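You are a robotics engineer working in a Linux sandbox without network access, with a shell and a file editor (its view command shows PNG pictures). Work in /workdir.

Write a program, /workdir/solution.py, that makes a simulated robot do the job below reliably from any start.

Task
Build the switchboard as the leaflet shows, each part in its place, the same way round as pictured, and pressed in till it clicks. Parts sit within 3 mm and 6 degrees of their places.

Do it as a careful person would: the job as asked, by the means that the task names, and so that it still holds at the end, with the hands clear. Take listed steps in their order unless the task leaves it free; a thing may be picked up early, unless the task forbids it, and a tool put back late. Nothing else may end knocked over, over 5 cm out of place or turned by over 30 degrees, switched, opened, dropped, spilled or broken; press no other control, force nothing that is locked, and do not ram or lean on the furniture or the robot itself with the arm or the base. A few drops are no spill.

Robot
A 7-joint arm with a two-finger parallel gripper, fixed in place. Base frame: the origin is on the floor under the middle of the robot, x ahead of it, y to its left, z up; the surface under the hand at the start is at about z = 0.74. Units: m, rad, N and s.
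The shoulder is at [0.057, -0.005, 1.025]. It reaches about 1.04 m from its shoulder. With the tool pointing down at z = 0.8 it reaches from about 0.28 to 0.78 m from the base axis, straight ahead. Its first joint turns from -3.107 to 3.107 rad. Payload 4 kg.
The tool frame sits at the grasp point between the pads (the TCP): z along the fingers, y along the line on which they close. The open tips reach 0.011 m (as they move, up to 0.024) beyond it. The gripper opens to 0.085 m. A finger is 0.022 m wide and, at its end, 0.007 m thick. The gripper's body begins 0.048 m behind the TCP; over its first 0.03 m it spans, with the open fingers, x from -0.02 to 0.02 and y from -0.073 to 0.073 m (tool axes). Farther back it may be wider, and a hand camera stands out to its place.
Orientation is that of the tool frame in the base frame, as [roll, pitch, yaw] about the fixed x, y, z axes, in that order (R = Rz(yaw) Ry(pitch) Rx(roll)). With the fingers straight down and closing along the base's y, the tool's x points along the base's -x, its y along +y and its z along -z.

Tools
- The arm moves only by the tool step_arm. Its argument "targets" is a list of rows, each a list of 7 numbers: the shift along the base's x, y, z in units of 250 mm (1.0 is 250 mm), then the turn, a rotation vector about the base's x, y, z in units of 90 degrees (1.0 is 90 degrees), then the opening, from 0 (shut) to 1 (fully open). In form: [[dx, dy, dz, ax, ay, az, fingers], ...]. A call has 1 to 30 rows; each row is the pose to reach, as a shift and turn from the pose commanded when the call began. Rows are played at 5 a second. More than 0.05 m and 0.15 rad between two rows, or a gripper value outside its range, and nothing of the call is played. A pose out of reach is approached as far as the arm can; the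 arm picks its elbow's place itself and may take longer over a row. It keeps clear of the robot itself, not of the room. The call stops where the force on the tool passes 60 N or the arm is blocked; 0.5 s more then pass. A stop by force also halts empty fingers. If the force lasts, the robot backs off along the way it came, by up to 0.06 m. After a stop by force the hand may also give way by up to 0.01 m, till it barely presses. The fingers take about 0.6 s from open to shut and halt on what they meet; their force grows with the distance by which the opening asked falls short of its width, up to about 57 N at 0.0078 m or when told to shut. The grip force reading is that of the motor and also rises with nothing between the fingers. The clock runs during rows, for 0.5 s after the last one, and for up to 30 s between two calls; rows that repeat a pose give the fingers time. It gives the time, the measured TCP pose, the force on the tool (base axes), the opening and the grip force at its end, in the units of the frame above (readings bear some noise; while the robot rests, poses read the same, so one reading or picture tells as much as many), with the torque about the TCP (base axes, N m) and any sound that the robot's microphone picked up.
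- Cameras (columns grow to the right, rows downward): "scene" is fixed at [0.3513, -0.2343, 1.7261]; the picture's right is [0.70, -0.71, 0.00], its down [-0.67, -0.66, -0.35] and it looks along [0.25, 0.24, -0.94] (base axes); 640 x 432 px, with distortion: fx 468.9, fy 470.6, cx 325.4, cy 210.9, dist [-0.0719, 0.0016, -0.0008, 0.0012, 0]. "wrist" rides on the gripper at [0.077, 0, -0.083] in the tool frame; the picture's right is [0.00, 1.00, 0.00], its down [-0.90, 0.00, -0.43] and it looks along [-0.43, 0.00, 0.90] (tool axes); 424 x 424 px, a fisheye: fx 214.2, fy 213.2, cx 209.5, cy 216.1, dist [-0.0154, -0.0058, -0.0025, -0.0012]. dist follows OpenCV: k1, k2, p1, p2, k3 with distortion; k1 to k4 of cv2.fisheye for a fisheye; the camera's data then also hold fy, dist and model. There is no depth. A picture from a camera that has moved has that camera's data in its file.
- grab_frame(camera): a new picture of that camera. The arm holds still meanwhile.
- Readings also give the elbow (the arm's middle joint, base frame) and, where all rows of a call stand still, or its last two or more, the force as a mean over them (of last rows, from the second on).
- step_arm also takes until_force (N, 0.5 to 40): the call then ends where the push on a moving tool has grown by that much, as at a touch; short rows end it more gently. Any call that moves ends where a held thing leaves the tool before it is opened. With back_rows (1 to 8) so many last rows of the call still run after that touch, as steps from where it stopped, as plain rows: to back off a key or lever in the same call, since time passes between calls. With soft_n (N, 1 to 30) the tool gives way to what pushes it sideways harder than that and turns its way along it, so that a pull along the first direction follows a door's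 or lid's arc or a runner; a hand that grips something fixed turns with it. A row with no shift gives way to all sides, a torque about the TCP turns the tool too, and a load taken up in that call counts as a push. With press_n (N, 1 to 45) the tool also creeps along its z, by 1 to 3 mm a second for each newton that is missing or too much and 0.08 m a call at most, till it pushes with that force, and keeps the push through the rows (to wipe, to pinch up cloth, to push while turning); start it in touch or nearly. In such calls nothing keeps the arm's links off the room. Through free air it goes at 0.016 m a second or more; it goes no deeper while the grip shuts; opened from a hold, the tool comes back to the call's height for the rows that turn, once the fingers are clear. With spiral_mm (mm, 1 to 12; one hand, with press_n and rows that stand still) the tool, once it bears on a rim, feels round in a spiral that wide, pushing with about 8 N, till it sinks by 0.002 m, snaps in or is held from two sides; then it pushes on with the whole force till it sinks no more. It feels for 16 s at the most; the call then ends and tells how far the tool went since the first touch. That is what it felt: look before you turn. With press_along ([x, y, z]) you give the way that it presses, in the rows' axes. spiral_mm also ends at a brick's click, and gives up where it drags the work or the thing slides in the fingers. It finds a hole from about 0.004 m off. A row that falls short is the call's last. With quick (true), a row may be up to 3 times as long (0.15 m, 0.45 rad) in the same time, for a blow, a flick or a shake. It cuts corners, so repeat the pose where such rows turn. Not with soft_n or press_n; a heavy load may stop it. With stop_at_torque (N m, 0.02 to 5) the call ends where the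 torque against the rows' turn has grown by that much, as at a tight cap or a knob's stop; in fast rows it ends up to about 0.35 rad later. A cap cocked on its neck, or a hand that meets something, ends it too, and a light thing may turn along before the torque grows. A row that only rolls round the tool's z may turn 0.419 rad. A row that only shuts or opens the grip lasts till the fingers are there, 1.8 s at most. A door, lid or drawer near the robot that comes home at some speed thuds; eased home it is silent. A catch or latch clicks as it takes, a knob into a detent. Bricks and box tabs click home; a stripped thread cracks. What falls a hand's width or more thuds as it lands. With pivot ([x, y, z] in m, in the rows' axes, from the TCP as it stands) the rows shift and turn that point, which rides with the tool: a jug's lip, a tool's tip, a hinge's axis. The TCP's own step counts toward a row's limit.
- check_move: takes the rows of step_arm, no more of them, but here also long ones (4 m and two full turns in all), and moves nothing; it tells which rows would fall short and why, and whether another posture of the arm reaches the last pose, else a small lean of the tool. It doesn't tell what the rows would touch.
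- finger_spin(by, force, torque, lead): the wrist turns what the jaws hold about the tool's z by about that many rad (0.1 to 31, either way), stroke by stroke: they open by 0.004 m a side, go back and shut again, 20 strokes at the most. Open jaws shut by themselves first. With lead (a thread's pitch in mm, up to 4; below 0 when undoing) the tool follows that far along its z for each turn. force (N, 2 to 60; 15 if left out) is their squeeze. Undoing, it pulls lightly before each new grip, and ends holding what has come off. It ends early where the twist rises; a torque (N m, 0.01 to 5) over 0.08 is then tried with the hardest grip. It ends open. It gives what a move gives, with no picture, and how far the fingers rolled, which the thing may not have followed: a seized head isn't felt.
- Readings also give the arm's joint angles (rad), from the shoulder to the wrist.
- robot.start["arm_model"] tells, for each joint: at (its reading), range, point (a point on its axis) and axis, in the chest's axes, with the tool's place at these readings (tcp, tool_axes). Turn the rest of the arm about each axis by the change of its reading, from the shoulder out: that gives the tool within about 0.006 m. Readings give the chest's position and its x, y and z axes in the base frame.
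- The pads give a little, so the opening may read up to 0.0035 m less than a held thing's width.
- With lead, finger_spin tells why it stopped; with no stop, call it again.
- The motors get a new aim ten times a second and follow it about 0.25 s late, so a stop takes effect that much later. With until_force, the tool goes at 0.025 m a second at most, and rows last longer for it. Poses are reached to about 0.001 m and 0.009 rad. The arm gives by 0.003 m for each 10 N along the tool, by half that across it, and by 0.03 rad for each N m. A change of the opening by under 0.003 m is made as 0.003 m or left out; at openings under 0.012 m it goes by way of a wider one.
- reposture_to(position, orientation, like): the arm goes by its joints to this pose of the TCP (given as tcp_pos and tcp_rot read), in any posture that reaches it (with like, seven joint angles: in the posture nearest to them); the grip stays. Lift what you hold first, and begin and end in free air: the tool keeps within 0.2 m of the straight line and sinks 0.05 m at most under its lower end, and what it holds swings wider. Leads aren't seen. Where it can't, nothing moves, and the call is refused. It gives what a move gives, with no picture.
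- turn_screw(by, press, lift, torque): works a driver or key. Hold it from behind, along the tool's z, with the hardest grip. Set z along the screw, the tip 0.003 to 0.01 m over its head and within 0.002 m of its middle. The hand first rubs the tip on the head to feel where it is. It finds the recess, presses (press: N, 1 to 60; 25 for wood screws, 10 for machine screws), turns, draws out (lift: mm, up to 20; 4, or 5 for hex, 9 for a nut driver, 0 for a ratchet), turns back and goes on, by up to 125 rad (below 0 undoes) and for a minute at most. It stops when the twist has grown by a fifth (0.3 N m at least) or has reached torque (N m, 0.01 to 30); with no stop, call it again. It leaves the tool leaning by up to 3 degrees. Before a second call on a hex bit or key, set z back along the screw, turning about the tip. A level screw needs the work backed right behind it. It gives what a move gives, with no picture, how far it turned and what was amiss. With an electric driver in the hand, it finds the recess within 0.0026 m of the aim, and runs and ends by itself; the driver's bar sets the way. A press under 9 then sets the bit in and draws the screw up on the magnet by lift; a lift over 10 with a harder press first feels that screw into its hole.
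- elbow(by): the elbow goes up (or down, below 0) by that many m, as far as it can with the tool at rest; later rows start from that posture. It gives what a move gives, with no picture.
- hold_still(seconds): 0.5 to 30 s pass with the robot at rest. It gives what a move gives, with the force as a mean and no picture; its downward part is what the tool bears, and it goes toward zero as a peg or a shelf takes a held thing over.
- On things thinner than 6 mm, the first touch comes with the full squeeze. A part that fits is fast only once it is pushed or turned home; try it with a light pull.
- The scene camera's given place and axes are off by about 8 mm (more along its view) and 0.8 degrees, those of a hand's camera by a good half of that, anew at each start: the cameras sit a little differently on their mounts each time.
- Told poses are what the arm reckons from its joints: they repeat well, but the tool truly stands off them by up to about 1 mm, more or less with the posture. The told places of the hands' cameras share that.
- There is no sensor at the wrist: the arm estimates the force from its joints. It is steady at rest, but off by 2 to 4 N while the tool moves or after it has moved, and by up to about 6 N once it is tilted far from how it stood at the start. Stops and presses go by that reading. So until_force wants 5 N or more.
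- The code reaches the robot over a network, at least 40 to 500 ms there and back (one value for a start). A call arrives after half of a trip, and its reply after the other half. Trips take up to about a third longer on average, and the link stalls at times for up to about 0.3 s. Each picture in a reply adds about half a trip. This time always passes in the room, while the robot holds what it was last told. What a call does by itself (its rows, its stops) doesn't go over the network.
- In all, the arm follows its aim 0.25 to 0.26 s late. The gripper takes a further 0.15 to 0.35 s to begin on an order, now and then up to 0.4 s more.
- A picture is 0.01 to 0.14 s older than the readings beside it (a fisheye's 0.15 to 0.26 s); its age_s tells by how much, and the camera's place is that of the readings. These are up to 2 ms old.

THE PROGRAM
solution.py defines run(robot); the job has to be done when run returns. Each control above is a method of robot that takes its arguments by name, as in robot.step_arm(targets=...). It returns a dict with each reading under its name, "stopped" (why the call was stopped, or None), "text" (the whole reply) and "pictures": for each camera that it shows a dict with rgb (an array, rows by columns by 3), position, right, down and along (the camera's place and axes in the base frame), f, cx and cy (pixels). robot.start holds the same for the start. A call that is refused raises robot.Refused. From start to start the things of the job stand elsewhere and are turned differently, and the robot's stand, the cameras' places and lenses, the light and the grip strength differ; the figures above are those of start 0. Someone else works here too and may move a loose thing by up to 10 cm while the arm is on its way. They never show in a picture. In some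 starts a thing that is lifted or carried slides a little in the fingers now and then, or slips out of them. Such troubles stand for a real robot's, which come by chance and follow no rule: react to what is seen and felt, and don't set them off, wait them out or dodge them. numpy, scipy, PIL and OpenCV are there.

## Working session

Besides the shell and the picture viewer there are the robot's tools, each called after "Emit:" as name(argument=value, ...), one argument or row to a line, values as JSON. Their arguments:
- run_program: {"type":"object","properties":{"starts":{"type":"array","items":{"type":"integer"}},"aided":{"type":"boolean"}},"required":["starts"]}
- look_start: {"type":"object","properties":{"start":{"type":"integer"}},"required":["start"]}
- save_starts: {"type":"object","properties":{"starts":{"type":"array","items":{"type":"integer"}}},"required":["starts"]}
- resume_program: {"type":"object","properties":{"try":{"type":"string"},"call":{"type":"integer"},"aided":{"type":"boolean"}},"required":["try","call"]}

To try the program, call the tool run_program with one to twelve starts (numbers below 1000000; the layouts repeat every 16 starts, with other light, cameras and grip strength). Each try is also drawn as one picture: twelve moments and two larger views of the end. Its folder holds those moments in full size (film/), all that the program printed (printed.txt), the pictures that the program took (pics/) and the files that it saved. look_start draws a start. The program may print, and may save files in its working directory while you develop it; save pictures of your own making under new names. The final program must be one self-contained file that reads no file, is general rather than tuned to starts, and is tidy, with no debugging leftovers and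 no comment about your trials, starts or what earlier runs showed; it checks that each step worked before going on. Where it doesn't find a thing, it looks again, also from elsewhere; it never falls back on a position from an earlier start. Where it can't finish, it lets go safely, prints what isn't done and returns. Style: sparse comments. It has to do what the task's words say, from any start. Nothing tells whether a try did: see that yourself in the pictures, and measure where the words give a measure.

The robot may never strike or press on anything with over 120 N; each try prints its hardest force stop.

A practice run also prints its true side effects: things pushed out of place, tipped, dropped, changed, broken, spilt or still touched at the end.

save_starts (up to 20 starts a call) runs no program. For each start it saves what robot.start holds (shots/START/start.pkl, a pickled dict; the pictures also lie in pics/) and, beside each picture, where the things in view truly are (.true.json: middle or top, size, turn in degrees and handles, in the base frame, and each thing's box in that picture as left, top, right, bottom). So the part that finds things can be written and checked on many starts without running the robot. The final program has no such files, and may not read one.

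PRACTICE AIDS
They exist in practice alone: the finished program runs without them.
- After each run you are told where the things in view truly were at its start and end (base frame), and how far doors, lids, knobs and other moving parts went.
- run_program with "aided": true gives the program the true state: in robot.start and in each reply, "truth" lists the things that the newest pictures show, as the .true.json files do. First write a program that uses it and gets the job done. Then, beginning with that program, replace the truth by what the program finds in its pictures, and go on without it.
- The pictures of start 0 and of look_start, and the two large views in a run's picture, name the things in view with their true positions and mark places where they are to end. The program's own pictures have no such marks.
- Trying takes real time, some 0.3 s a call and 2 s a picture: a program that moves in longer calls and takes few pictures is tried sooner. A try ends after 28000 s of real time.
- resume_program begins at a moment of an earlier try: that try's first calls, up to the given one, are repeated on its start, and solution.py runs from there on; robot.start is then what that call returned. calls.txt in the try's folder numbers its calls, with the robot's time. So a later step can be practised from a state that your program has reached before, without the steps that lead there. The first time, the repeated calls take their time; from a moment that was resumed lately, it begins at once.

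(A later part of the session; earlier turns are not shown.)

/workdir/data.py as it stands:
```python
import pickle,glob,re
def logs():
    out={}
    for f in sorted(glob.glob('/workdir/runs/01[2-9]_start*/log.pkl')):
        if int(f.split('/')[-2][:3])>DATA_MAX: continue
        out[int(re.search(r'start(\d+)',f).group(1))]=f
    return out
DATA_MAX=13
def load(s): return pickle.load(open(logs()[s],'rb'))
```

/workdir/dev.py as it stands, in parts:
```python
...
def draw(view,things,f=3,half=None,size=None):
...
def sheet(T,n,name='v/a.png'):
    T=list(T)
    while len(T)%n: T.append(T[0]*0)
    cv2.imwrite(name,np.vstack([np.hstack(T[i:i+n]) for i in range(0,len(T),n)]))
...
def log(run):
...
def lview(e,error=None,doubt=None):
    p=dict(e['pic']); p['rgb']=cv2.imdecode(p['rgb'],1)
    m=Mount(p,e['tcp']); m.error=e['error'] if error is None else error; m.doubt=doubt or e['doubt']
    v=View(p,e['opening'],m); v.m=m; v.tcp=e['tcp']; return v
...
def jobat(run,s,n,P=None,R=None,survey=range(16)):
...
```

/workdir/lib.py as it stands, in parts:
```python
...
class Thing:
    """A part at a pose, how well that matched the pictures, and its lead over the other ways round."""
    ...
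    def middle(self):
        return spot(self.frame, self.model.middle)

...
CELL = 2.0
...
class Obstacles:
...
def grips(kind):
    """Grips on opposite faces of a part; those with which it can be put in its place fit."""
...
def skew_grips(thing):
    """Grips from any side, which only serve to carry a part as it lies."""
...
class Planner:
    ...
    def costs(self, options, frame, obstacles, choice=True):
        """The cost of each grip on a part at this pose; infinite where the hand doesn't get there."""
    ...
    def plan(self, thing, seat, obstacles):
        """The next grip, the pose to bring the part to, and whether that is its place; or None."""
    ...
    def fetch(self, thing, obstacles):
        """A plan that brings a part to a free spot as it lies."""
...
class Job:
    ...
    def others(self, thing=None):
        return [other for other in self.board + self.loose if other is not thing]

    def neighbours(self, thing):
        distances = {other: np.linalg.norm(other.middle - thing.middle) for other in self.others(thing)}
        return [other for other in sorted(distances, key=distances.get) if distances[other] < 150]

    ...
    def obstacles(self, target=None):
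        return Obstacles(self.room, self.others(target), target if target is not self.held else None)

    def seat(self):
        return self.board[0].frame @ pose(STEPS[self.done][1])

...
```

```bash
cd /workdir; sed -n 1,287p src/d_vision.py
```

```text
# ---------------------------------------------------------------- seeing

def twists(rows):
    """Poses from rows of a shift and a rotation vector in degrees."""
    rows = np.atleast_2d(rows)
    frames = np.tile(np.eye(4), (len(rows), 1, 1))
    frames[:, :3, :3], frames[:, :3, 3] = turn(rows[:, 3:]), rows[:, :3]
    return frames


class View:
    """A picture of the hand camera, sorted by paint."""

    def __init__(self, picture, opening, mount):
        self.told = pose(np.array(picture['position']) * 1e3,
                         np.array([picture['right'], picture['down'], picture['along']]).T)
        self.focal = np.array([picture['f'], picture.get('fy', picture['f'])], np.float32)
        self.centre = np.array([picture['cx'], picture['cy']], np.float32)
        angles = np.linspace(0.01, 1.3, 40)
        stretch = angles * np.polyval([*picture['dist'][3::-1], 1], angles ** 2) / np.sin(angles)
        self.stretch = np.polyfit(np.cos(angles), stretch, 5).astype(np.float32)
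        self.rgb, self.opening = picture['rgb'], opening
        self.size = np.array(self.rgb.shape[1::-1])
        self.mount(mount)
        self.sort_paints()

    def mount(self, mount):
        """Takes over the camera's place on the hand, and masks the fingers."""
        self.frame = self.told @ mount.error
        self.back = inverse(self.frame)
        lit = np.zeros(self.size[::-1], np.uint8)
        cv2.circle(lit, np.round(self.centre).astype(int), int(self.focal[0] * 1.05), 1, -1)
        from_tool = inverse(mount.told @ mount.error)
        for box in finger_boxes(self.opening):
            outline = np.round(self.pixels(apply(from_tool, box_skin(*box, 12)))).astype(np.int32)
            cv2.fillConvexPoly(lit, cv2.convexHull(outline), 0)
        self.seen = cv2.erode(lit, disc(mount.doubt), borderValue=0) > 0

    def colours(self):
        """Brightness, coolness and tint of each pixel, relative to the table's wood around it."""
        logs = np.log(cv2.GaussianBlur(self.rgb.astype(np.float32), (0, 0), 0.7) + 8)
        colours = logs @ np.array([[1 / 3, -1, 1], [1 / 3, 0, -2], [1 / 3, 1, 1]], np.float32)
        wooden = self.seen & (np.abs(colours[..., 1] + 0.6) < 0.3) & (np.abs(colours[..., 2]) < 0.2)
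        colours -= np.median(colours[wooden if wooden.sum() > 1000 else self.seen][::5], 0)
        wooden = np.float32(self.seen & (np.abs(colours[..., 1]) < 0.25) & (np.abs(colours[..., 2]) < 0.08))
        light, share = (cv2.GaussianBlur(layer, (0, 0), 20) for layer in (colours[..., 0] * wooden, wooden))
        colours[..., 0] -= 0.9 * light / (share + 0.03)
        return colours

    def sort_paints(self):
        """Keeps eight times the log-likelihood of each paint, lit and shaded, at each pixel."""
        def likeness(mean, widths):
            distance = sum(((plane - m) / w) ** 2 for plane, m, w in zip(planes, mean, widths))
            return np.maximum(-36 * np.log1p(distance / 6) - 8 * np.log(np.prod(widths)), -70).astype(np.int8)

        def in_shade(paint):
            _, (brightness, coolness, tint), spread = PAINTS[paint]
            # Deep shade is darker still, and warmer from the light that the wood throws back.
            depth = np.clip(brightness - planes[0], 0, 0.35) if paint in MODULE_PAINTS else 0
            return likeness((brightness - depth, coolness - 0.3 * depth * (coolness > 0), tint), [1.6 * width for width in spread])

        planes = np.moveaxis(self.colours(), 2, 0).copy()
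        self.likeness = np.array([[likeness(lit, spread), in_shade(paint)] for paint, (lit, _, spread) in PAINTS.items()])
        for paint, mean in GLARES.items():
            lit = self.likeness[PAINT[paint], 0]
            np.maximum(lit, likeness(mean, (0.25, 0.15, 0.1)), out=lit)
        level = self.rgb[..., :2].min(2)
        for paint in SHINY_PAINTS:
            lit = self.likeness[PAINT[paint], 0]
            np.maximum(lit, 38, out=lit, where=level > max(0.92 * level.max(), 215))
        self.explain([])

    def shows(self, paint):
        return self.likeness[PAINT[paint]].max(0)

    def explain(self, things):
        """Sets how likely each pixel is without the thing that is looked for, and below which height it is hidden."""
        faces = []
        for thing in things:
            model = thing.model
            outlines, normals = apply(thing.frame, model.outlines), model.face_normals @ thing.frame[:3, :3].T
            points = apply(self.back, outlines)
            front = (((self.frame[:3, 3] - outlines[:, 0]) * normals).sum(1) > 0) & (points[..., 2].max(1) > 0)
            faces += zip(outlines[front, :, 2], (2 * model.face_paints + (normals[:, 2] < 0.5))[front].tolist(),
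                         np.round(self.pixels(points[front])).astype(np.int32))
        labels, self.covered = np.zeros(self.seen.shape, np.uint8), np.zeros(self.seen.shape, np.float32)
        for heights, label, outline in sorted(faces, key=lambda face: face[0].mean()):
            cv2.fillPoly(labels, [outline], label)
            cv2.fillPoly(self.covered, [outline], heights.min() - 4)
        self.usual = np.maximum(np.maximum(self.shows('wood'), self.shows('birch') - 12), self.shows('any') - 8)
        for label in {face[1] for face in faces}:
            area = cv2.dilate(np.uint8(labels == label), disc(2)) > 0
            np.maximum(self.usual, self.likeness[label // 2, label % 2], out=self.usual, where=area)

    def project(self, x, y, z):
        """Columns and rows at which points of the camera's frame appear, and one over their distances."""
        nearness = 1 / np.sqrt(x * x + y * y + z * z)
        cosine = z * nearness
        scale = self.stretch[0] * cosine
        for factor in self.stretch[1:-1]:
            scale += factor
            scale *= cosine
        scale = (scale + self.stretch[-1]) * nearness
        return x * scale * self.focal[0] + self.centre[0], y * scale * self.focal[1] + self.centre[1], nearness

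    def pixels(self, points):
        return np.stack(self.project(*np.moveaxis(points, -1, 0))[:2], -1)

    def cells(self, points):
        columns, rows, _ = self.project(*np.moveaxis(points, -1, 0))
        return self.cell(rows, 1), self.cell(columns, 0)

    def cell(self, coordinates, axis):
        return np.clip(coordinates + 0.5, 0, float(self.size[axis] - 1)).astype(np.int32)

    def evidence(self, model, placed):
        """How well the model explains its pixels at each of these poses, and how many they are."""
        placed = placed.astype(np.float32)
        eyes = -np.einsum('hab,ha->hb', placed[:, :3, :3], placed[:, :3, 3])
        areas = np.maximum(eyes @ model.normals.T - model.depths, 0) * model.exposed[((eyes - model.middle) @ DIRECTIONS.T).argmax(1)]
        used = np.nonzero(areas.any(0))[0]
        points = model.points[used].T
        columns, rows, nearness = self.project(*(placed[:, k, :3] @ points + placed[:, k, 3:] for k in range(3)))
        cells = self.cell(rows, 1) * int(self.size[0]) + self.cell(columns, 0)
        upward = self.frame[2].astype(np.float32) @ placed
        visible = self.seen.take(cells) & (upward[:, :3] @ points + upward[:, 3:] > self.covered.take(cells))
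        weights = areas[:, used] * visible * nearness * nearness * nearness * self.focal[0] ** 2
        shaded = upward[:, :3] @ model.normals[used].T < 0.5
        odds = self.likeness.take((2 * model.paints[used] + shaded) * self.seen.size + cells) - self.usual.take(cells).astype(np.float32)
        return np.einsum('hn,hn->h', weights, np.clip(odds, -24, 24)) / 24, weights.sum(1)

    def match(self, model, placed, reach, others=()):
        """Pairs the model's visible edge points with the picture's edges near them."""
        eye = inverse(placed)[:3, 3]
        points, along, first, second = model.edges.swapaxes(0, 1)
        front = [((eye - points) * normal).sum(1) > 0 for normal in (first, second)]
        keep = (front[0] ^ front[1]) | (front[0] & ((first * second).sum(1) < 0.5))
        keep &= self.seen[self.cells(apply(placed, points))]
        points, along = points[keep], along[keep]
        keep = ~model.hides(points, eye)
        for model_in_way, placed_in_way in others:
            within = inverse(placed_in_way)
            keep &= ~model_in_way.hides(apply(within @ placed, points), within[:3, 3])
        points, along = points[keep], along[keep]
        if not len(points):
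            return points, np.zeros((0, 2)), np.zeros((0, 2)), np.zeros(0)
        pixels = self.pixels(apply(placed, points))
        along = self.pixels(apply(placed, points + 0.3 * along)) - pixels
        along /= np.linalg.norm(along, axis=1, keepdims=True) + 1e-9
        across = along[:, ::-1] * [1, -1]
        steps = np.arange(-reach - 1.5, reach + 1.6, 0.25)
        image = np.sqrt(self.rgb.astype(np.float32) + 4)
        probes = (pixels[:, None] + across[:, None] * steps[:, None]).astype(np.float32)
        profile = sum(cv2.remap(image, probes + np.float32(k * along[:, None]), None, cv2.INTER_CUBIC) for k in (-1.3, 0, 1.3))
        slope = np.linalg.norm(ndimage.gaussian_filter1d(profile, 2.2, axis=1, order=1), axis=2) * 4 / 3
        before, middle, after = slope[:, :-2], slope[:, 1:-1], slope[:, 2:]
        offsets = steps[1:-1] + 0.125 * (before - after) / np.minimum(before - 2 * middle + after, -1e-6)
        merit = ((middle > before) & (middle >= after) & (np.abs(steps[1:-1]) <= reach)) \
            * np.minimum(middle, 1.2) * np.exp(-(steps[1:-1] / reach) ** 2)
        best = np.arange(len(points)), merit.argmax(1)
        weights = np.clip((middle[best] - 0.2) / 0.6, 0, 1) * (merit[best] > 0)
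        return points, pixels + across * (offsets[best] * (weights > 0))[:, None], across, weights


def climb(score, start, steps, rounds=5):
    """Pattern search from several starting rows at once."""
    rows = np.array(start, float)
    moves = np.diag(steps)[np.nonzero(steps)[0]]
    moves = np.vstack([moves, -moves])
    best, scale = score(rows), np.ones(len(rows))
    for _ in range(10 * rounds):
        busy = np.nonzero(scale > 0.5 ** rounds)[0]
        if not len(busy):
            break
        trials = rows[busy, None] + moves * scale[busy, None, None]
        values = score(trials.reshape(-1, rows.shape[1])).reshape(len(busy), -1)
        gains = np.maximum(values - best[busy, None], 0)
        joint = rows[busy] + (gains / (gains.max(1, keepdims=True) + 1e-9)) @ moves * scale[busy, None]
        trials, values = np.concatenate([trials, joint[:, None]], 1), np.c_[values, score(joint)]
        better = values.max(1) > best[busy]
        rows[busy[better]] = trials[np.arange(len(busy)), values.argmax(1)][better]
        best[busy[better]] = values.max(1)[better]
        scale[busy[~better]] /= 2
    return rows, best


def fit_edges(things, views, about, spread, reaches, others=()):
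    """Moves things as one body about a frame till their edges meet those in the pictures.

    The spread is that of six motions of the body and, if given, of six of the camera. Returns both
    motions and the share of the edges that were met.
    """
    spread = np.r_[spread, np.zeros(12 - len(spread))]
    free = np.nonzero(spread)[0]
    stiffness = np.diag(1 / spread[free] ** 2)

    def motions(row):
        body, camera = twists(row.reshape(2, 6))
        return about @ body @ inverse(about), camera

    def placing(row):
        body, camera = motions(row)
        return [[inverse(camera) @ view.back @ body @ thing.frame for thing in things] for view in views]

    def misses(row):
        return np.concatenate([((view.pixels(apply(placed, points)) - found) * across).sum(1)
                               for (view, points, found, across, _), placed in zip(pairs, chain(*placing(row)))])

    row = np.zeros(12)
    for reach in reaches:
        pairs = []
        for view, poses in zip(views, placing(row)):
            bodies = [(thing.model, placed) for thing, placed in zip(things, poses)]
            fixed = [(other.model, view.back @ other.frame) for other in others]
            pairs += [(view, *view.match(*body, reach, bodies[:i] + bodies[i + 1:] + fixed)) for i, body in enumerate(bodies)]
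        weights = np.concatenate([pair[4] for pair in pairs])
        miss = misses(row)
        slope = np.array([misses(row + 0.01 * unit) - miss for unit in np.eye(12)[free]]).T / 0.01
        change = np.zeros(len(free))
        for _ in range(6):
            trust = weights / (1 + ((miss + slope @ change) / max(0.4, reach / 4)) ** 2)
            change = -np.linalg.solve(slope.T * trust @ slope + stiffness, slope.T * trust @ miss + stiffness @ row[free])
        row[free] += change
    return *motions(row), (weights * (np.abs(miss + slope @ change) < 0.8)).sum() / max(len(weights), 20)


def evidence(model, views, frames):
    """The summed evidence of the views for each pose, and its mean per pixel."""
    total, area = np.sum([view.evidence(model, view.back @ frames) for view in views], 0)
    return total, total / np.maximum(area, 50)


def settle(model, views, frames, steps, rounds=4, axes=None):
    """Shifts and turns each pose about the model's middle to where the evidence is greatest."""
    middles = np.array([pose(spot(frame, model.middle), axes) for frame in frames])
    local = inverse(middles) @ frames

    def poses(rows):
        index = rows[:, 6].astype(int)
        return middles[index] @ twists(rows[:, :6]) @ local[index]

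    def score(rows):
        return evidence(model, views, poses(rows))[0] - 1e6 * (np.linalg.norm(rows[:, :3], axis=1) > 3.5 * max(steps[:3]) + 2)

    rows, best = climb(score, np.c_[np.zeros((len(frames), 6)), np.arange(len(frames))], [*steps, 0], rounds)
    return poses(rows), best


class Mount:
    """Where the camera is told to sit on the hand, and how far off that is."""

    def __init__(self, picture, tcp):
        axes = np.array([picture['right'], picture['down'], picture['along']]).T
        self.told = inverse(tcp) @ pose(np.array(picture['position']) * 1e3, axes)
        self.error = np.eye(4)
        self.doubt = 22

    def calibrate(self, box, views):
        """Finds the camera's error and the pose of the box from pictures all round it."""
        def score(rows):
            placed = box.frame @ twists(rows[:, 6:])
            return sum(view.evidence(box.model, inverse(twists(rows[:, :6])) @ view.back @ placed)[0] for view in views)

        def fit(error, frame, reaches):
            self.error = error
            for view in views:
                view.mount(self)
            body, camera, share = fit_edges([Thing('box', frame)], views, frame,
                                            [30, 30, 0.5, 0.05, 0.05, 5, 6, 6, 6, 0.6, 0.6, 0.6], reaches)
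            return share, error @ camera, body @ frame

        camera, body = twists(climb(score, np.zeros((1, 12)), [4, 4, 4, 0, 0, 0, 4, 4, 0, 0, 0, 2], 3)[0].reshape(2, 6))
        best = fit(camera, box.frame @ body, (8, 6, 5, 4, 3, 2, 1.5))
        self.doubt = 4
        # The rim's inner and outer edges are easily mistaken for each other, so neighbouring fits are tried too.
        for _ in range(2):
            _, error, frame = best
            trials = [(error @ pose(shift), frame @ pose(offset)) for shift in (0 * X, 4 * X, -4 * X, 4 * Y, -4 * Y)
                      for offset in (0 * X, 2 * X, -2 * X, 2 * Y, -2 * Y)]
            best = max((fit(*trial, (4, 3, 2, 1.5)) for trial in trials), key=lambda result: result[0])
            if best[0] > 0.85:
                break
        share, self.error, box.frame = fit(*best[1:], (2, 1.5, 1.5))
        if share < 0.5:
            raise Trouble('the box does not match its pictures')
```

```bash
cd /workdir; awk '$1>770 && $1<1040' runs/039_start83/trace.txt | cut -c1-230 | grep "choose\|refit\|!!\|##\|search" | cut -c1-210; cat > t_v2.py <<'E'
from dev import *
P,R=log('039_start86'); T=[]
for n in 121,122:
    r=[r for r in R if r['n']==n and r['tag']=='refit_held'][0]; v=lview(P[n])
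    for f in r['before'],r['frame']: T.append(draw(v,[Thing('knob',f)],4,160,400))
sheet(T,4)
P,R=log('039_start83'); n=[i for i in P if 840<P[i]['t']<940]; print(n,[P[i]['t'] for i in n])
sheet([cv2.imdecode(P[i]['pic']['rgb'],1)[...,::-1] for i in n[:8]],4,'v/b.png')
E
python t_v2.py
```

```text
 777.1  refit <fuse [735.2, 301.6, 750.6] up[1.0, 0.0, 0.07] yaw 66 m 0.00>   -> True <fuse [735.9, 300.8, 750.6] up[1.0, 0.0, 0.07] yaw 65 m 0.79> pic 70 TRUE d [0.1, 1.2, 0.4] yaw 66.0 tilt 85 lead 0.00 (0.0s
 785.2 choose  fuse [538.8,133.3,765.6 y-90 l-0,0] -> <fuse [735.9, 260.8, 750.6] up[1.0, 0.0, 0.07] yaw 65 m 0.82> <grip y w52 o61 c7.4 skew> [356.6,155.2,749.3 y155 l10,0] False  (1.0s)
 787.9  travel !! NoWay no way there
 787.9 choose  fuse [538.8,133.3,765.6 y-90 l-0,0] -> <fuse [735.9, 260.8, 750.6] up[1.0, 0.0, 0.07] yaw 65 m 0.82> <grip y w0 o0 c0.0> [723.0,310.8,749.3 y65 l10,0] False  (2.0s)
 810.6  refit <fuse [735.9, 260.8, 750.6] up[1.0, 0.0, 0.07] yaw 65 m 0.00>   -> True <fuse [734.0, 260.6, 750.6] up[1.0, 0.0, 0.07] yaw 67 m 0.81> pic 71 TRUE d [-0.0, 0.4, 0.4] yaw 67.0 tilt 85 lead 0.00 (0.0
 818.5 choose  fuse [538.8,133.3,765.6 y-90 l-0,0] -> <fuse [714.0, 295.2, 750.6] up[1.0, 0.0, 0.07] yaw 67 m 0.82> <grip y w0 o0 c0.0> [749.0,282.5,749.3 y67 l10,0] False  (1.6s)
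 836.3  refit <fuse [714.0, 295.2, 750.6] up[1.0, 0.0, 0.07] yaw 67 m 0.00>   -> True <fuse [716.6, 289.0, 750.6] up[1.0, 0.0, 0.07] yaw 67 m 0.77> pic 72 TRUE d [0.4, 1.0, 0.4] yaw 67.0 tilt 85 lead 0.00 (0.0s
 844.0 choose  fuse [538.8,133.3,765.6 y-90 l-0,0] -> <fuse [744.8, 260.7, 750.6] up[1.0, 0.0, 0.07] yaw 67 m 0.82> <grip z w42 o51 c5.8 skew> [356.3,141.7,749.3 y-158 l10,0] False  (1.0s)
 849.9  refit <fuse [744.8, 260.7, 750.6] up[1.0, 0.0, 0.07] yaw 67 m 0.00>   -> True <fuse [740.0, 257.6, 750.6] up[1.0, 0.0, 0.07] yaw 66 m 0.82> pic 73 TRUE d [1.0, 0.4, 0.4] yaw 66.0 tilt 85 lead 0.00 (0.0s
 849.9 choose  fuse [538.8,133.3,765.6 y-90 l-0,0] -> <fuse [740.0, 257.6, 750.6] up[1.0, 0.0, 0.07] yaw 66 m 0.82> <grip x w0 o0 c0.0> [726.9,307.7,749.3 y66 l10,0] False  (2.1s)
 857.0  refit <fuse [740.0, 257.6, 750.6] up[1.0, 0.0, 0.07] yaw 66 m 0.00>   -> True <fuse [740.3, 256.8, 750.6] up[1.0, 0.0, 0.07] yaw 65 m 0.78> pic 74 TRUE d [0.7, 1.2, 0.4] yaw 66.0 tilt 85 lead 0.00 (0.0s
 864.9 choose  fuse [538.8,133.3,765.6 y-90 l-0,0] -> <fuse [720.3, 291.4, 750.6] up[1.0, 0.0, 0.07] yaw 65 m 0.82> <grip y w0 o0 c0.0> [747.3,272.2,749.3 y65 l10,0] False  (1.9s)
 871.9  refit <fuse [720.3, 291.4, 750.6] up[1.0, 0.0, 0.07] yaw 65 m 0.00>   -> True <fuse [720.9, 287.5, 750.6] up[1.0, 0.0, 0.07] yaw 67 m 0.85> pic 75 TRUE d [0.1, 0.5, 0.4] yaw 67.0 tilt 85 lead 0.00 (0.0s
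 879.8 choose  fuse [538.8,133.3,765.6 y-90 l-0,0] -> <fuse [740.9, 252.8, 750.6] up[1.0, 0.0, 0.07] yaw 67 m 0.85> <grip y w52 o61 c7.9 skew> [365.3,132.4,749.3 y-113 l10,0] False  (1.0s)
 882.7  travel !! NoWay no way there
 882.7 choose  fuse [538.8,133.3,765.6 y-90 l-0,0] -> <fuse [740.9, 252.8, 750.6] up[1.0, 0.0, 0.07] yaw 67 m 0.85> <grip z w46 o55 c8.4 skew> [356.2,141.8,749.3 y-158 l10,0] False  (0.9s)
 892.2  refit <fuse [740.9, 252.8, 750.6] up[1.0, 0.0, 0.07] yaw 67 m 0.00>   -> True <fuse [735.3, 253.4, 750.6] up[1.0, 0.0, 0.07] yaw 66 m 0.78> pic 76 TRUE d [0.7, 0.6, 0.4] yaw 66.0 tilt 85 lead 0.00 (0.0s
 892.2 choose  fuse [538.8,133.3,765.6 y-90 l-0,0] -> <fuse [735.3, 253.4, 750.6] up[1.0, 0.0, 0.07] yaw 66 m 0.85> <grip y w0 o0 c0.0> [731.9,307.5,749.3 y66 l10,0] False  (2.1s)
 911.4  refit <fuse [735.3, 253.4, 750.6] up[1.0, 0.0, 0.07] yaw 66 m 0.00>   -> True <fuse [735.6, 253.5, 750.6] up[1.0, 0.0, 0.07] yaw 66 m 0.85> pic 77 TRUE d [0.4, 0.5, 0.4] yaw 66.0 tilt 85 lead 0.00 (0.0s
 919.3 choose  fuse [538.8,133.3,765.6 y-90 l-0,0] -> <fuse [725.2, 292.2, 750.6] up[1.0, 0.0, 0.07] yaw 66 m 0.85> <grip x w0 o0 c0.0> [703.8,279.4,749.3 y66 l10,0] False  (1.7s)
 926.1  refit <fuse [725.2, 292.2, 750.6] up[1.0, 0.0, 0.07] yaw 66 m 0.00>   -> True <fuse [725.6, 285.7, 750.6] up[1.0, 0.0, 0.07] yaw 66 m 0.80> pic 78 TRUE d [0.4, 0.3, 0.4] yaw 66.0 tilt 85 lead 0.00 (0.0s
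 933.8 choose  fuse [538.8,133.3,765.6 y-90 l-0,0] -> <fuse [697.3, 257.4, 750.6] up[1.0, 0.0, 0.07] yaw 66 m 0.85> <grip z w0 o0 c0.0> [724.3,307.5,749.3 y66 l10,0] False  (1.9s)
 937.7  refit <fuse [697.3, 257.4, 750.6] up[1.0, 0.0, 0.07] yaw 66 m 0.00>   -> True <fuse [699.0, 258.7, 750.6] up[1.0, 0.0, 0.07] yaw 66 m 0.80> pic 79 TRUE d [1.0, 0.3, 0.4] yaw 66.0 tilt 85 lead 0.00 (0.0s
 945.4 choose  fuse [538.8,133.3,765.6 y-90 l-0,0] -> <fuse [719.0, 293.3, 750.6] up[1.0, 0.0, 0.07] yaw 66 m 0.85> <grip y w0 o0 c0.0> [746.0,274.1,749.3 y66 l10,0] False  (1.7s)
 952.5  refit <fuse [719.0, 293.3, 750.6] up[1.0, 0.0, 0.07] yaw 66 m 0.00>   -> True <fuse [712.7, 281.0, 750.6] up[1.0, 0.0, 0.07] yaw 66 m 0.79> pic 80 TRUE d [1.3, 0.0, 0.4] yaw 66.0 tilt 85 lead 0.00 (0.0s
 952.5 choose  fuse [538.8,133.3,765.6 y-90 l-0,0] -> <fuse [712.7, 281.0, 750.6] up[1.0, 0.0, 0.07] yaw 66 m 0.85> <grip z w0 o0 c0.0> [747.9,268.2,749.3 y66 l10,0] False  (1.9s)
 956.9  refit <fuse [712.7, 281.0, 750.6] up[1.0, 0.0, 0.07] yaw 66 m 0.00>   -> True <fuse [712.8, 280.7, 750.6] up[1.0, 0.0, 0.07] yaw 66 m 0.78> pic 81 TRUE d [1.2, 0.3, 0.4] yaw 66.0 tilt 85 lead 0.00 (0.0s
 964.9 choose  fuse [538.8,133.3,765.6 y-90 l-0,0] -> <fuse [741.1, 252.4, 750.6] up[1.0, 0.0, 0.07] yaw 66 m 0.85> <grip z w48 o57 c8.7 skew> [356.1,142.0,749.3 y-159 l10,0] False  (1.0s)
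 980.2  refit <fuse [741.1, 252.4, 750.6] up[1.0, 0.0, 0.07] yaw 66 m 0.00>   -> True <fuse [734.3, 256.0, 750.6] up[1.0, 0.0, 0.07] yaw 64 m 0.82> pic 82 TRUE d [0.7, -0.0, 0.4] yaw 65.0 tilt 85 lead 0.00 (0.0
 980.2 choose  fuse [538.8,133.3,765.6 y-90 l-0,0] -> <fuse [734.3, 256.0, 750.6] up[1.0, 0.0, 0.07] yaw 64 m 0.85> <grip y w0 o0 c0.0> [731.3,309.9,749.3 y64 l10,0] False  (2.1s)
 998.6  refit <fuse [734.3, 256.0, 750.6] up[1.0, 0.0, 0.07] yaw 64 m 0.00>   -> True <fuse [733.9, 256.3, 750.6] up[1.0, 0.0, 0.07] yaw 65 m 0.77> pic 83 TRUE d [1.1, -0.3, 0.4] yaw 65.0 tilt 85 lead 0.00 (0.0
1006.5 choose  fuse [538.8,133.3,765.6 y-90 l-0,0] -> <fuse [723.6, 295.0, 750.6] up[1.0, 0.0, 0.07] yaw 65 m 0.85> <grip y w0 o0 c0.0> [750.7,275.7,749.3 y65 l10,0] False  (1.8s)
1015.1  refit <fuse [723.6, 295.0, 750.6] up[1.0, 0.0, 0.07] yaw 65 m 0.00>   -> True <fuse [723.9, 291.9, 750.6] up[1.0, 0.0, 0.07] yaw 66 m 0.83> pic 84 TRUE d [0.1, 1.1, 0.4] yaw 66.0 tilt 85 lead 0.00 (0.0s
1023.0 choose  fuse [538.8,133.3,765.6 y-90 l-0,0] -> <fuse [743.9, 257.2, 750.6] up[1.0, 0.0, 0.07] yaw 66 m 0.85> <grip z w48 o57 c8.5 skew> [356.2,141.8,749.3 y-159 l10,0] False  (1.0s)
1028.7  refit <fuse [743.9, 257.2, 750.6] up[1.0, 0.0, 0.07] yaw 66 m 0.00>   -> True <fuse [740.6, 257.6, 750.6] up[1.0, 0.0, 0.07] yaw 66 m 0.76> pic 85 TRUE d [0.4, 0.4, 0.4] yaw 66.0 tilt 85 lead 0.00 (0.0s
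1028.7 choose  fuse [538.8,133.3,765.6 y-90 l-0,0] -> <fuse [740.6, 257.6, 750.6] up[1.0, 0.0, 0.07] yaw 66 m 0.85> <grip y w0 o0 c0.0> [727.5,307.7,749.3 y66 l10,0] False  (2.1s)
[73, 74, 75, 76, 77, 78, 79] [849.9, 857.0, 871.9, 892.2, 911.4, 926.1, 937.7]
```

View /workdir/v/a.png

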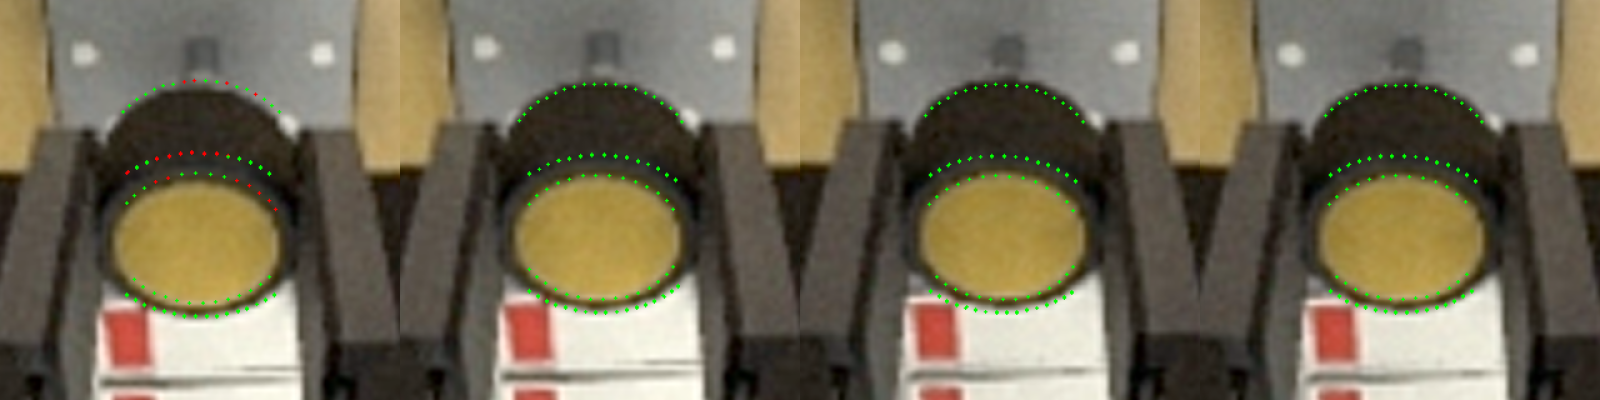

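View /workdir/v/b.png

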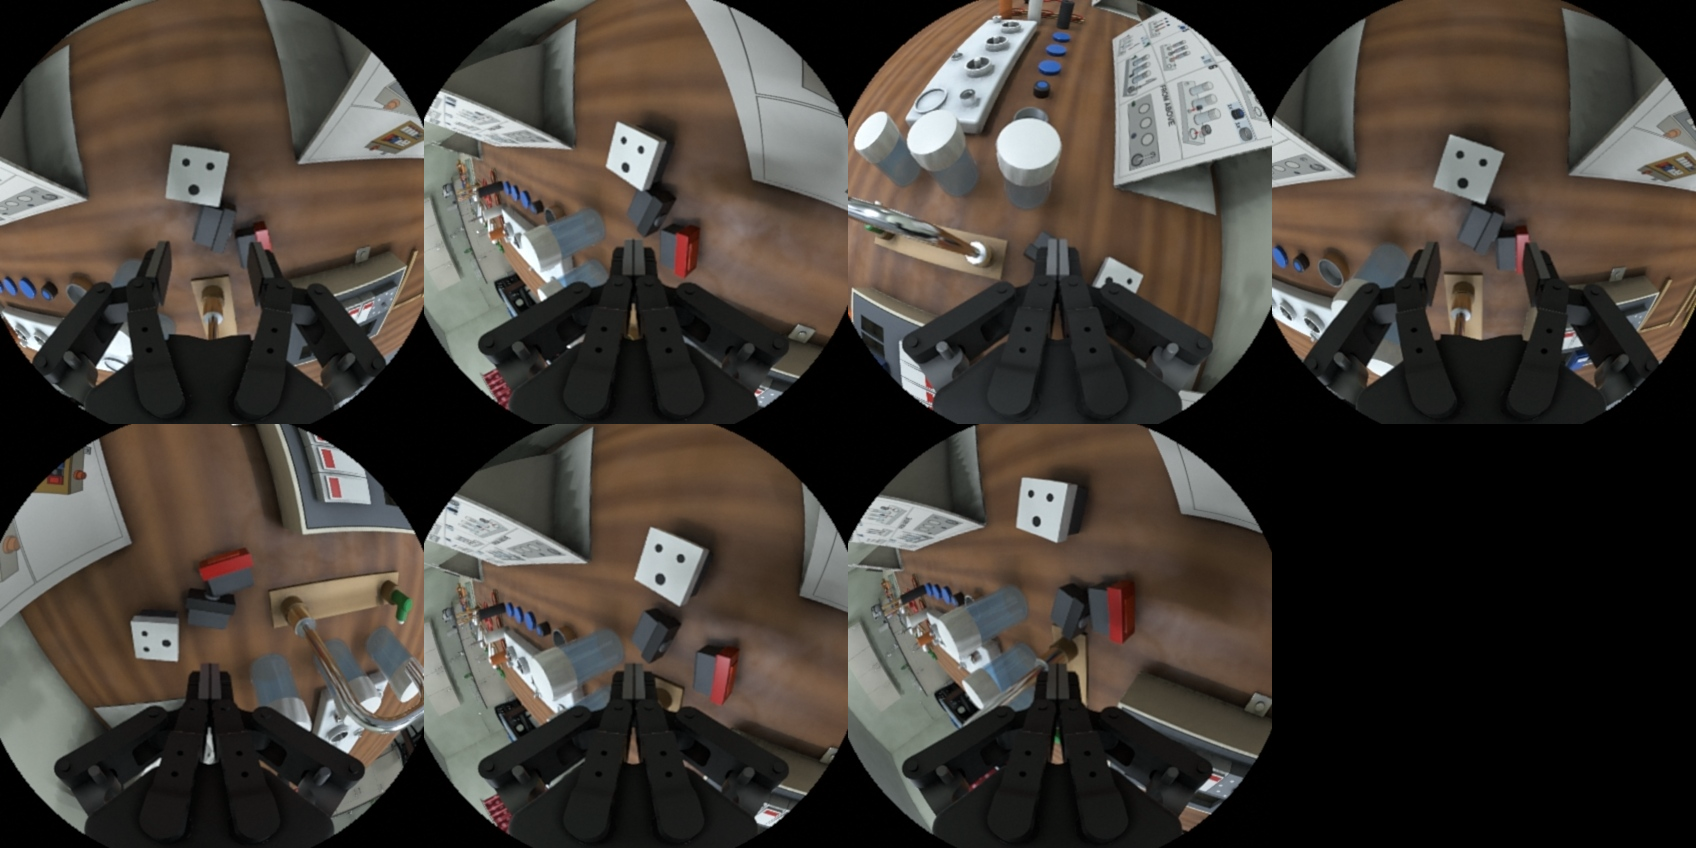

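```bash
cd /workdir; awk '$1>740 && $1<780' runs/039_start83/trace.txt | cut -c1-230 | grep "choose\|refit\|!!\|##\|search" | cut -c1-210;  awk '$1>1028 && $1<1200' runs/039_start83/trace.txt | cut -c1-230 | grep "choose\|!!\|##\|search" | cut -c1-210; grep -n "search\|take_stock" runs/039_start83/trace.txt | cut -c1-100; for r in runs/03[0-9]*; do n=$(grep -c "^ *[0-9.]* drag " $r/trace.txt 2>/dev/null); [ "$n" != 0 ] && echo $r $n; done
```

```text
 742.2   ## heard: snap
 744.7 choose  fuse [538.8,133.3,765.6 y-90 l-0,0] -> <fuse [720.3, 276.5, 750.6] up[1.0, 0.0, 0.07] yaw 65 m 0.80> <grip y w0 o0 c0.0> [747.4,326.5,749.3 y65 l10,0] False  (2.0s)
 753.7  refit <fuse [720.3, 276.5, 750.6] up[1.0, 0.0, 0.07] yaw 65 m 0.00>   -> True <fuse [719.6, 276.2, 750.6] up[1.0, 0.0, 0.07] yaw 66 m 0.82> pic 68 TRUE d [0.4, 0.8, 0.4] yaw 66.0 tilt 85 lead 0.00 (0.0s
 761.6 choose  fuse [538.8,133.3,765.6 y-90 l-0,0] -> <fuse [739.6, 310.8, 750.6] up[1.0, 0.0, 0.07] yaw 66 m 0.82> <grip z w42 o51 c10.5 skew> [365.9,163.8,749.3 y111 l10,0] False  (0.9s)
 768.0  refit <fuse [739.6, 310.8, 750.6] up[1.0, 0.0, 0.07] yaw 66 m 0.00>   -> True <fuse [735.2, 301.6, 750.6] up[1.0, 0.0, 0.07] yaw 66 m 0.78> pic 69 TRUE d [0.8, 0.4, 0.4] yaw 66.0 tilt 85 lead 0.00 (0.0s
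 768.0 choose  fuse [538.8,133.3,765.6 y-90 l-0,0] -> <fuse [735.2, 301.6, 750.6] up[1.0, 0.0, 0.07] yaw 66 m 0.82> <grip y w0 o0 c0.0> [742.1,277.0,749.3 y66 l10,0] False  (1.9s)
 777.1  refit <fuse [735.2, 301.6, 750.6] up[1.0, 0.0, 0.07] yaw 66 m 0.00>   -> True <fuse [735.9, 300.8, 750.6] up[1.0, 0.0, 0.07] yaw 65 m 0.79> pic 70 TRUE d [0.1, 1.2, 0.4] yaw 66.0 tilt 85 lead 0.00 (0.0s
1028.7 choose  fuse [538.8,133.3,765.6 y-90 l-0,0] -> <fuse [740.6, 257.6, 750.6] up[1.0, 0.0, 0.07] yaw 66 m 0.85> <grip y w0 o0 c0.0> [727.5,307.7,749.3 y66 l10,0] False  (2.1s)
1055.3 choose  fuse [538.8,133.3,765.6 y-90 l-0,0] -> <fuse [720.8, 292.7, 750.6] up[1.0, 0.0, 0.07] yaw 66 m 0.85> <grip y w0 o0 c0.0> [747.6,273.5,749.3 y66 l10,0] False  (1.9s)
1084.1 choose  fuse [538.8,133.3,765.6 y-90 l-0,0] -> <fuse [744.3, 248.9, 750.6] up[1.0, 0.0, 0.07] yaw 65 m 0.85> <grip y w52 o61 c8.7 skew> [356.6,155.1,749.3 y155 l10,0] False  (1.0s)
1089.6 choose  fuse [538.8,133.3,765.6 y-90 l-0,0] -> <fuse [740.0, 246.2, 750.6] up[1.0, 0.0, 0.07] yaw 66 m 0.85> <grip y w52 o61 c7.5 skew> [356.6,155.0,749.3 y156 l10,0] False  (1.1s)
1114.5 choose  fuse [538.8,133.3,765.6 y-90 l-0,0] -> <fuse [372.0, 148.0, 750.6] up[1.0, 0.0, 0.07] yaw 156 m 0.85> <grip y w44.3 o58.3 c0.6> [372.0,148.0,740.0 y135 l0,0] False  (2.3s)
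1140.8 choose  fuse [538.8,133.3,765.6 y-90 l-0,0] -> <fuse [372.0, 148.0, 757.0] up[0.0, 0.0, 1.0] yaw 135 m 0.85> <grip y w44.3 o58.3 c0.0> [538.8,133.3,765.6 y-90 l-0,0] True  (0.2s)
1184.8   ## heard: snap
1187.3 choose  lamp [538.8,155.8,765.6 y-90 l-0,0] -> <lamp [710.3, 221.2, 750.6] up[-1.0, 0.0, 0.07] yaw -86 m 0.78> <grip y w44.3 o58.3 c0.6> [372.0,165.0,749.3 y-90 l-10,0] False  (2.0s)
1193.8 choose  lamp [538.8,155.8,765.6 y-90 l-0,0] -> <lamp [707.6, 218.4, 750.6] up[-1.0, 0.0, 0.07] yaw -85 m 0.79> <grip z w34.0 o48.0 c2.0> [372.0,165.0,749.3 y-90 l-10,0] False  (1.9s)
17:  59.3 take_stock   -> None 
237: 535.5 search 
259: 608.9  take_stock   -> None 
runs/030_start36 3
runs/031_start56 1
runs/031_start58 3
runs/031_start63 1
runs/032_start67 4
runs/032_start68 2
runs/032_start70 1
runs/032_start71 1
runs/033_start1000
runs/033_start1001
runs/033_start1002
runs/033_start1003
runs/033_start1004
runs/033_start1005
runs/033_start1006
runs/033_start1007
runs/034_start1006
runs/035_start1000
runs/036_start1000 1
runs/036_start74 3
runs/036_start79 1
runs/039_start80 1
runs/039_start83 16
runs/039_start84 2
runs/039_start86 1
runs/039_start87 1
```

```bash
cd /workdir; cat > t_dr.py <<'E'
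from dev import *
P,R=log('039_start83'); sv=[i for i in P if 535<P[i]['t']<609]; print(sv)
job=jobat('039_start83',3,68,P,R,sv)
fuse=[t for t in job.loose if t.kind=='fuse'][0]
job.board+=[t for t in job.loose if abs(t.middle[0]-575)<60 and abs(t.middle[1]-100)<80]; job.loose=[t for t in job.loose if t not in job.board]; job.done=len(job.board)-1
print(job.done,[(t.kind,t.middle.round()) for t in job.loose])
pickle.dump((job.room,[(t.kind,t.frame) for t in job.board],[(t.kind,t.frame) for t in job.loose],P[68]['tcp'],P[68]['joints']),open('dr83.pkl','wb'))
ob=job.obstacles()
im=cv2.applyColorMap(np.uint8(np.clip(ob.heights*1.5,0,255))[::-1,::-1],cv2.COLORMAP_VIRIDIS); cv2.imwrite('v/a.png',cv2.resize(im,None,fx=3,fy=3,interpolation=cv2.INTER_NEAREST)); print(im.shape,CELL)
for t in job.neighbours(fuse):
    if t in job.loose:
        p=job.planner.fetch(t,job.obstacles(t)); print(t.kind,np.linalg.norm(t.middle-fuse.middle).round(),p and (p[0].width,p[0].cost,p[0].skew))
for gone in [],['lamp'],['socket'],['lamp','socket']:
    ob=Obstacles(job.room,[t for t in job.others(fuse) if t.kind not in gone],fuse)
    print(gone,job.planner.costs(grips('fuse'),fuse.frame,ob).min(),job.planner.costs(skew_grips(fuse),fuse.frame,ob).min()); p=job.planner.plan(fuse,job.seat(),ob); print(p and (p[0].width,p[0].cost,p[1][:3,3]))
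E
python t_dr.py
```

```text
[42, 43, 44, 45, 46, 47, 48, 49, 50, 51, 52, 53, 54, 55, 56, 57, 58, 59, 60]
7 [('cover', array([ 541., -334.,  756.])), ('socket', array([792., 265., 756.])), ('switch', array([ 704., -421.,  751.])), ('knob', array([ 888., -301.,  748.])), ('lamp', array([710., 221., 751.])), ('fuse', array([720., 276., 751.]))]
(450, 660, 3) 2.0
lamp 56.0 (44.3, 0.625, False)
socket 73.0 (44.3, 0.0, False)
[] inf 21.691020298424572
(0, 0.0, array([746.54, 326.32, 749.32]))
['lamp'] inf 13.283458959364784
(0, 0.0, array([726.54, 221.68, 749.32]))
['socket'] inf 21.691020298424572
(0, 0.0, array([766.54, 291.68, 749.32]))
['lamp', 'socket'] inf 13.283458959364784
(0, 0.0, array([726.54, 221.68, 749.32]))
```

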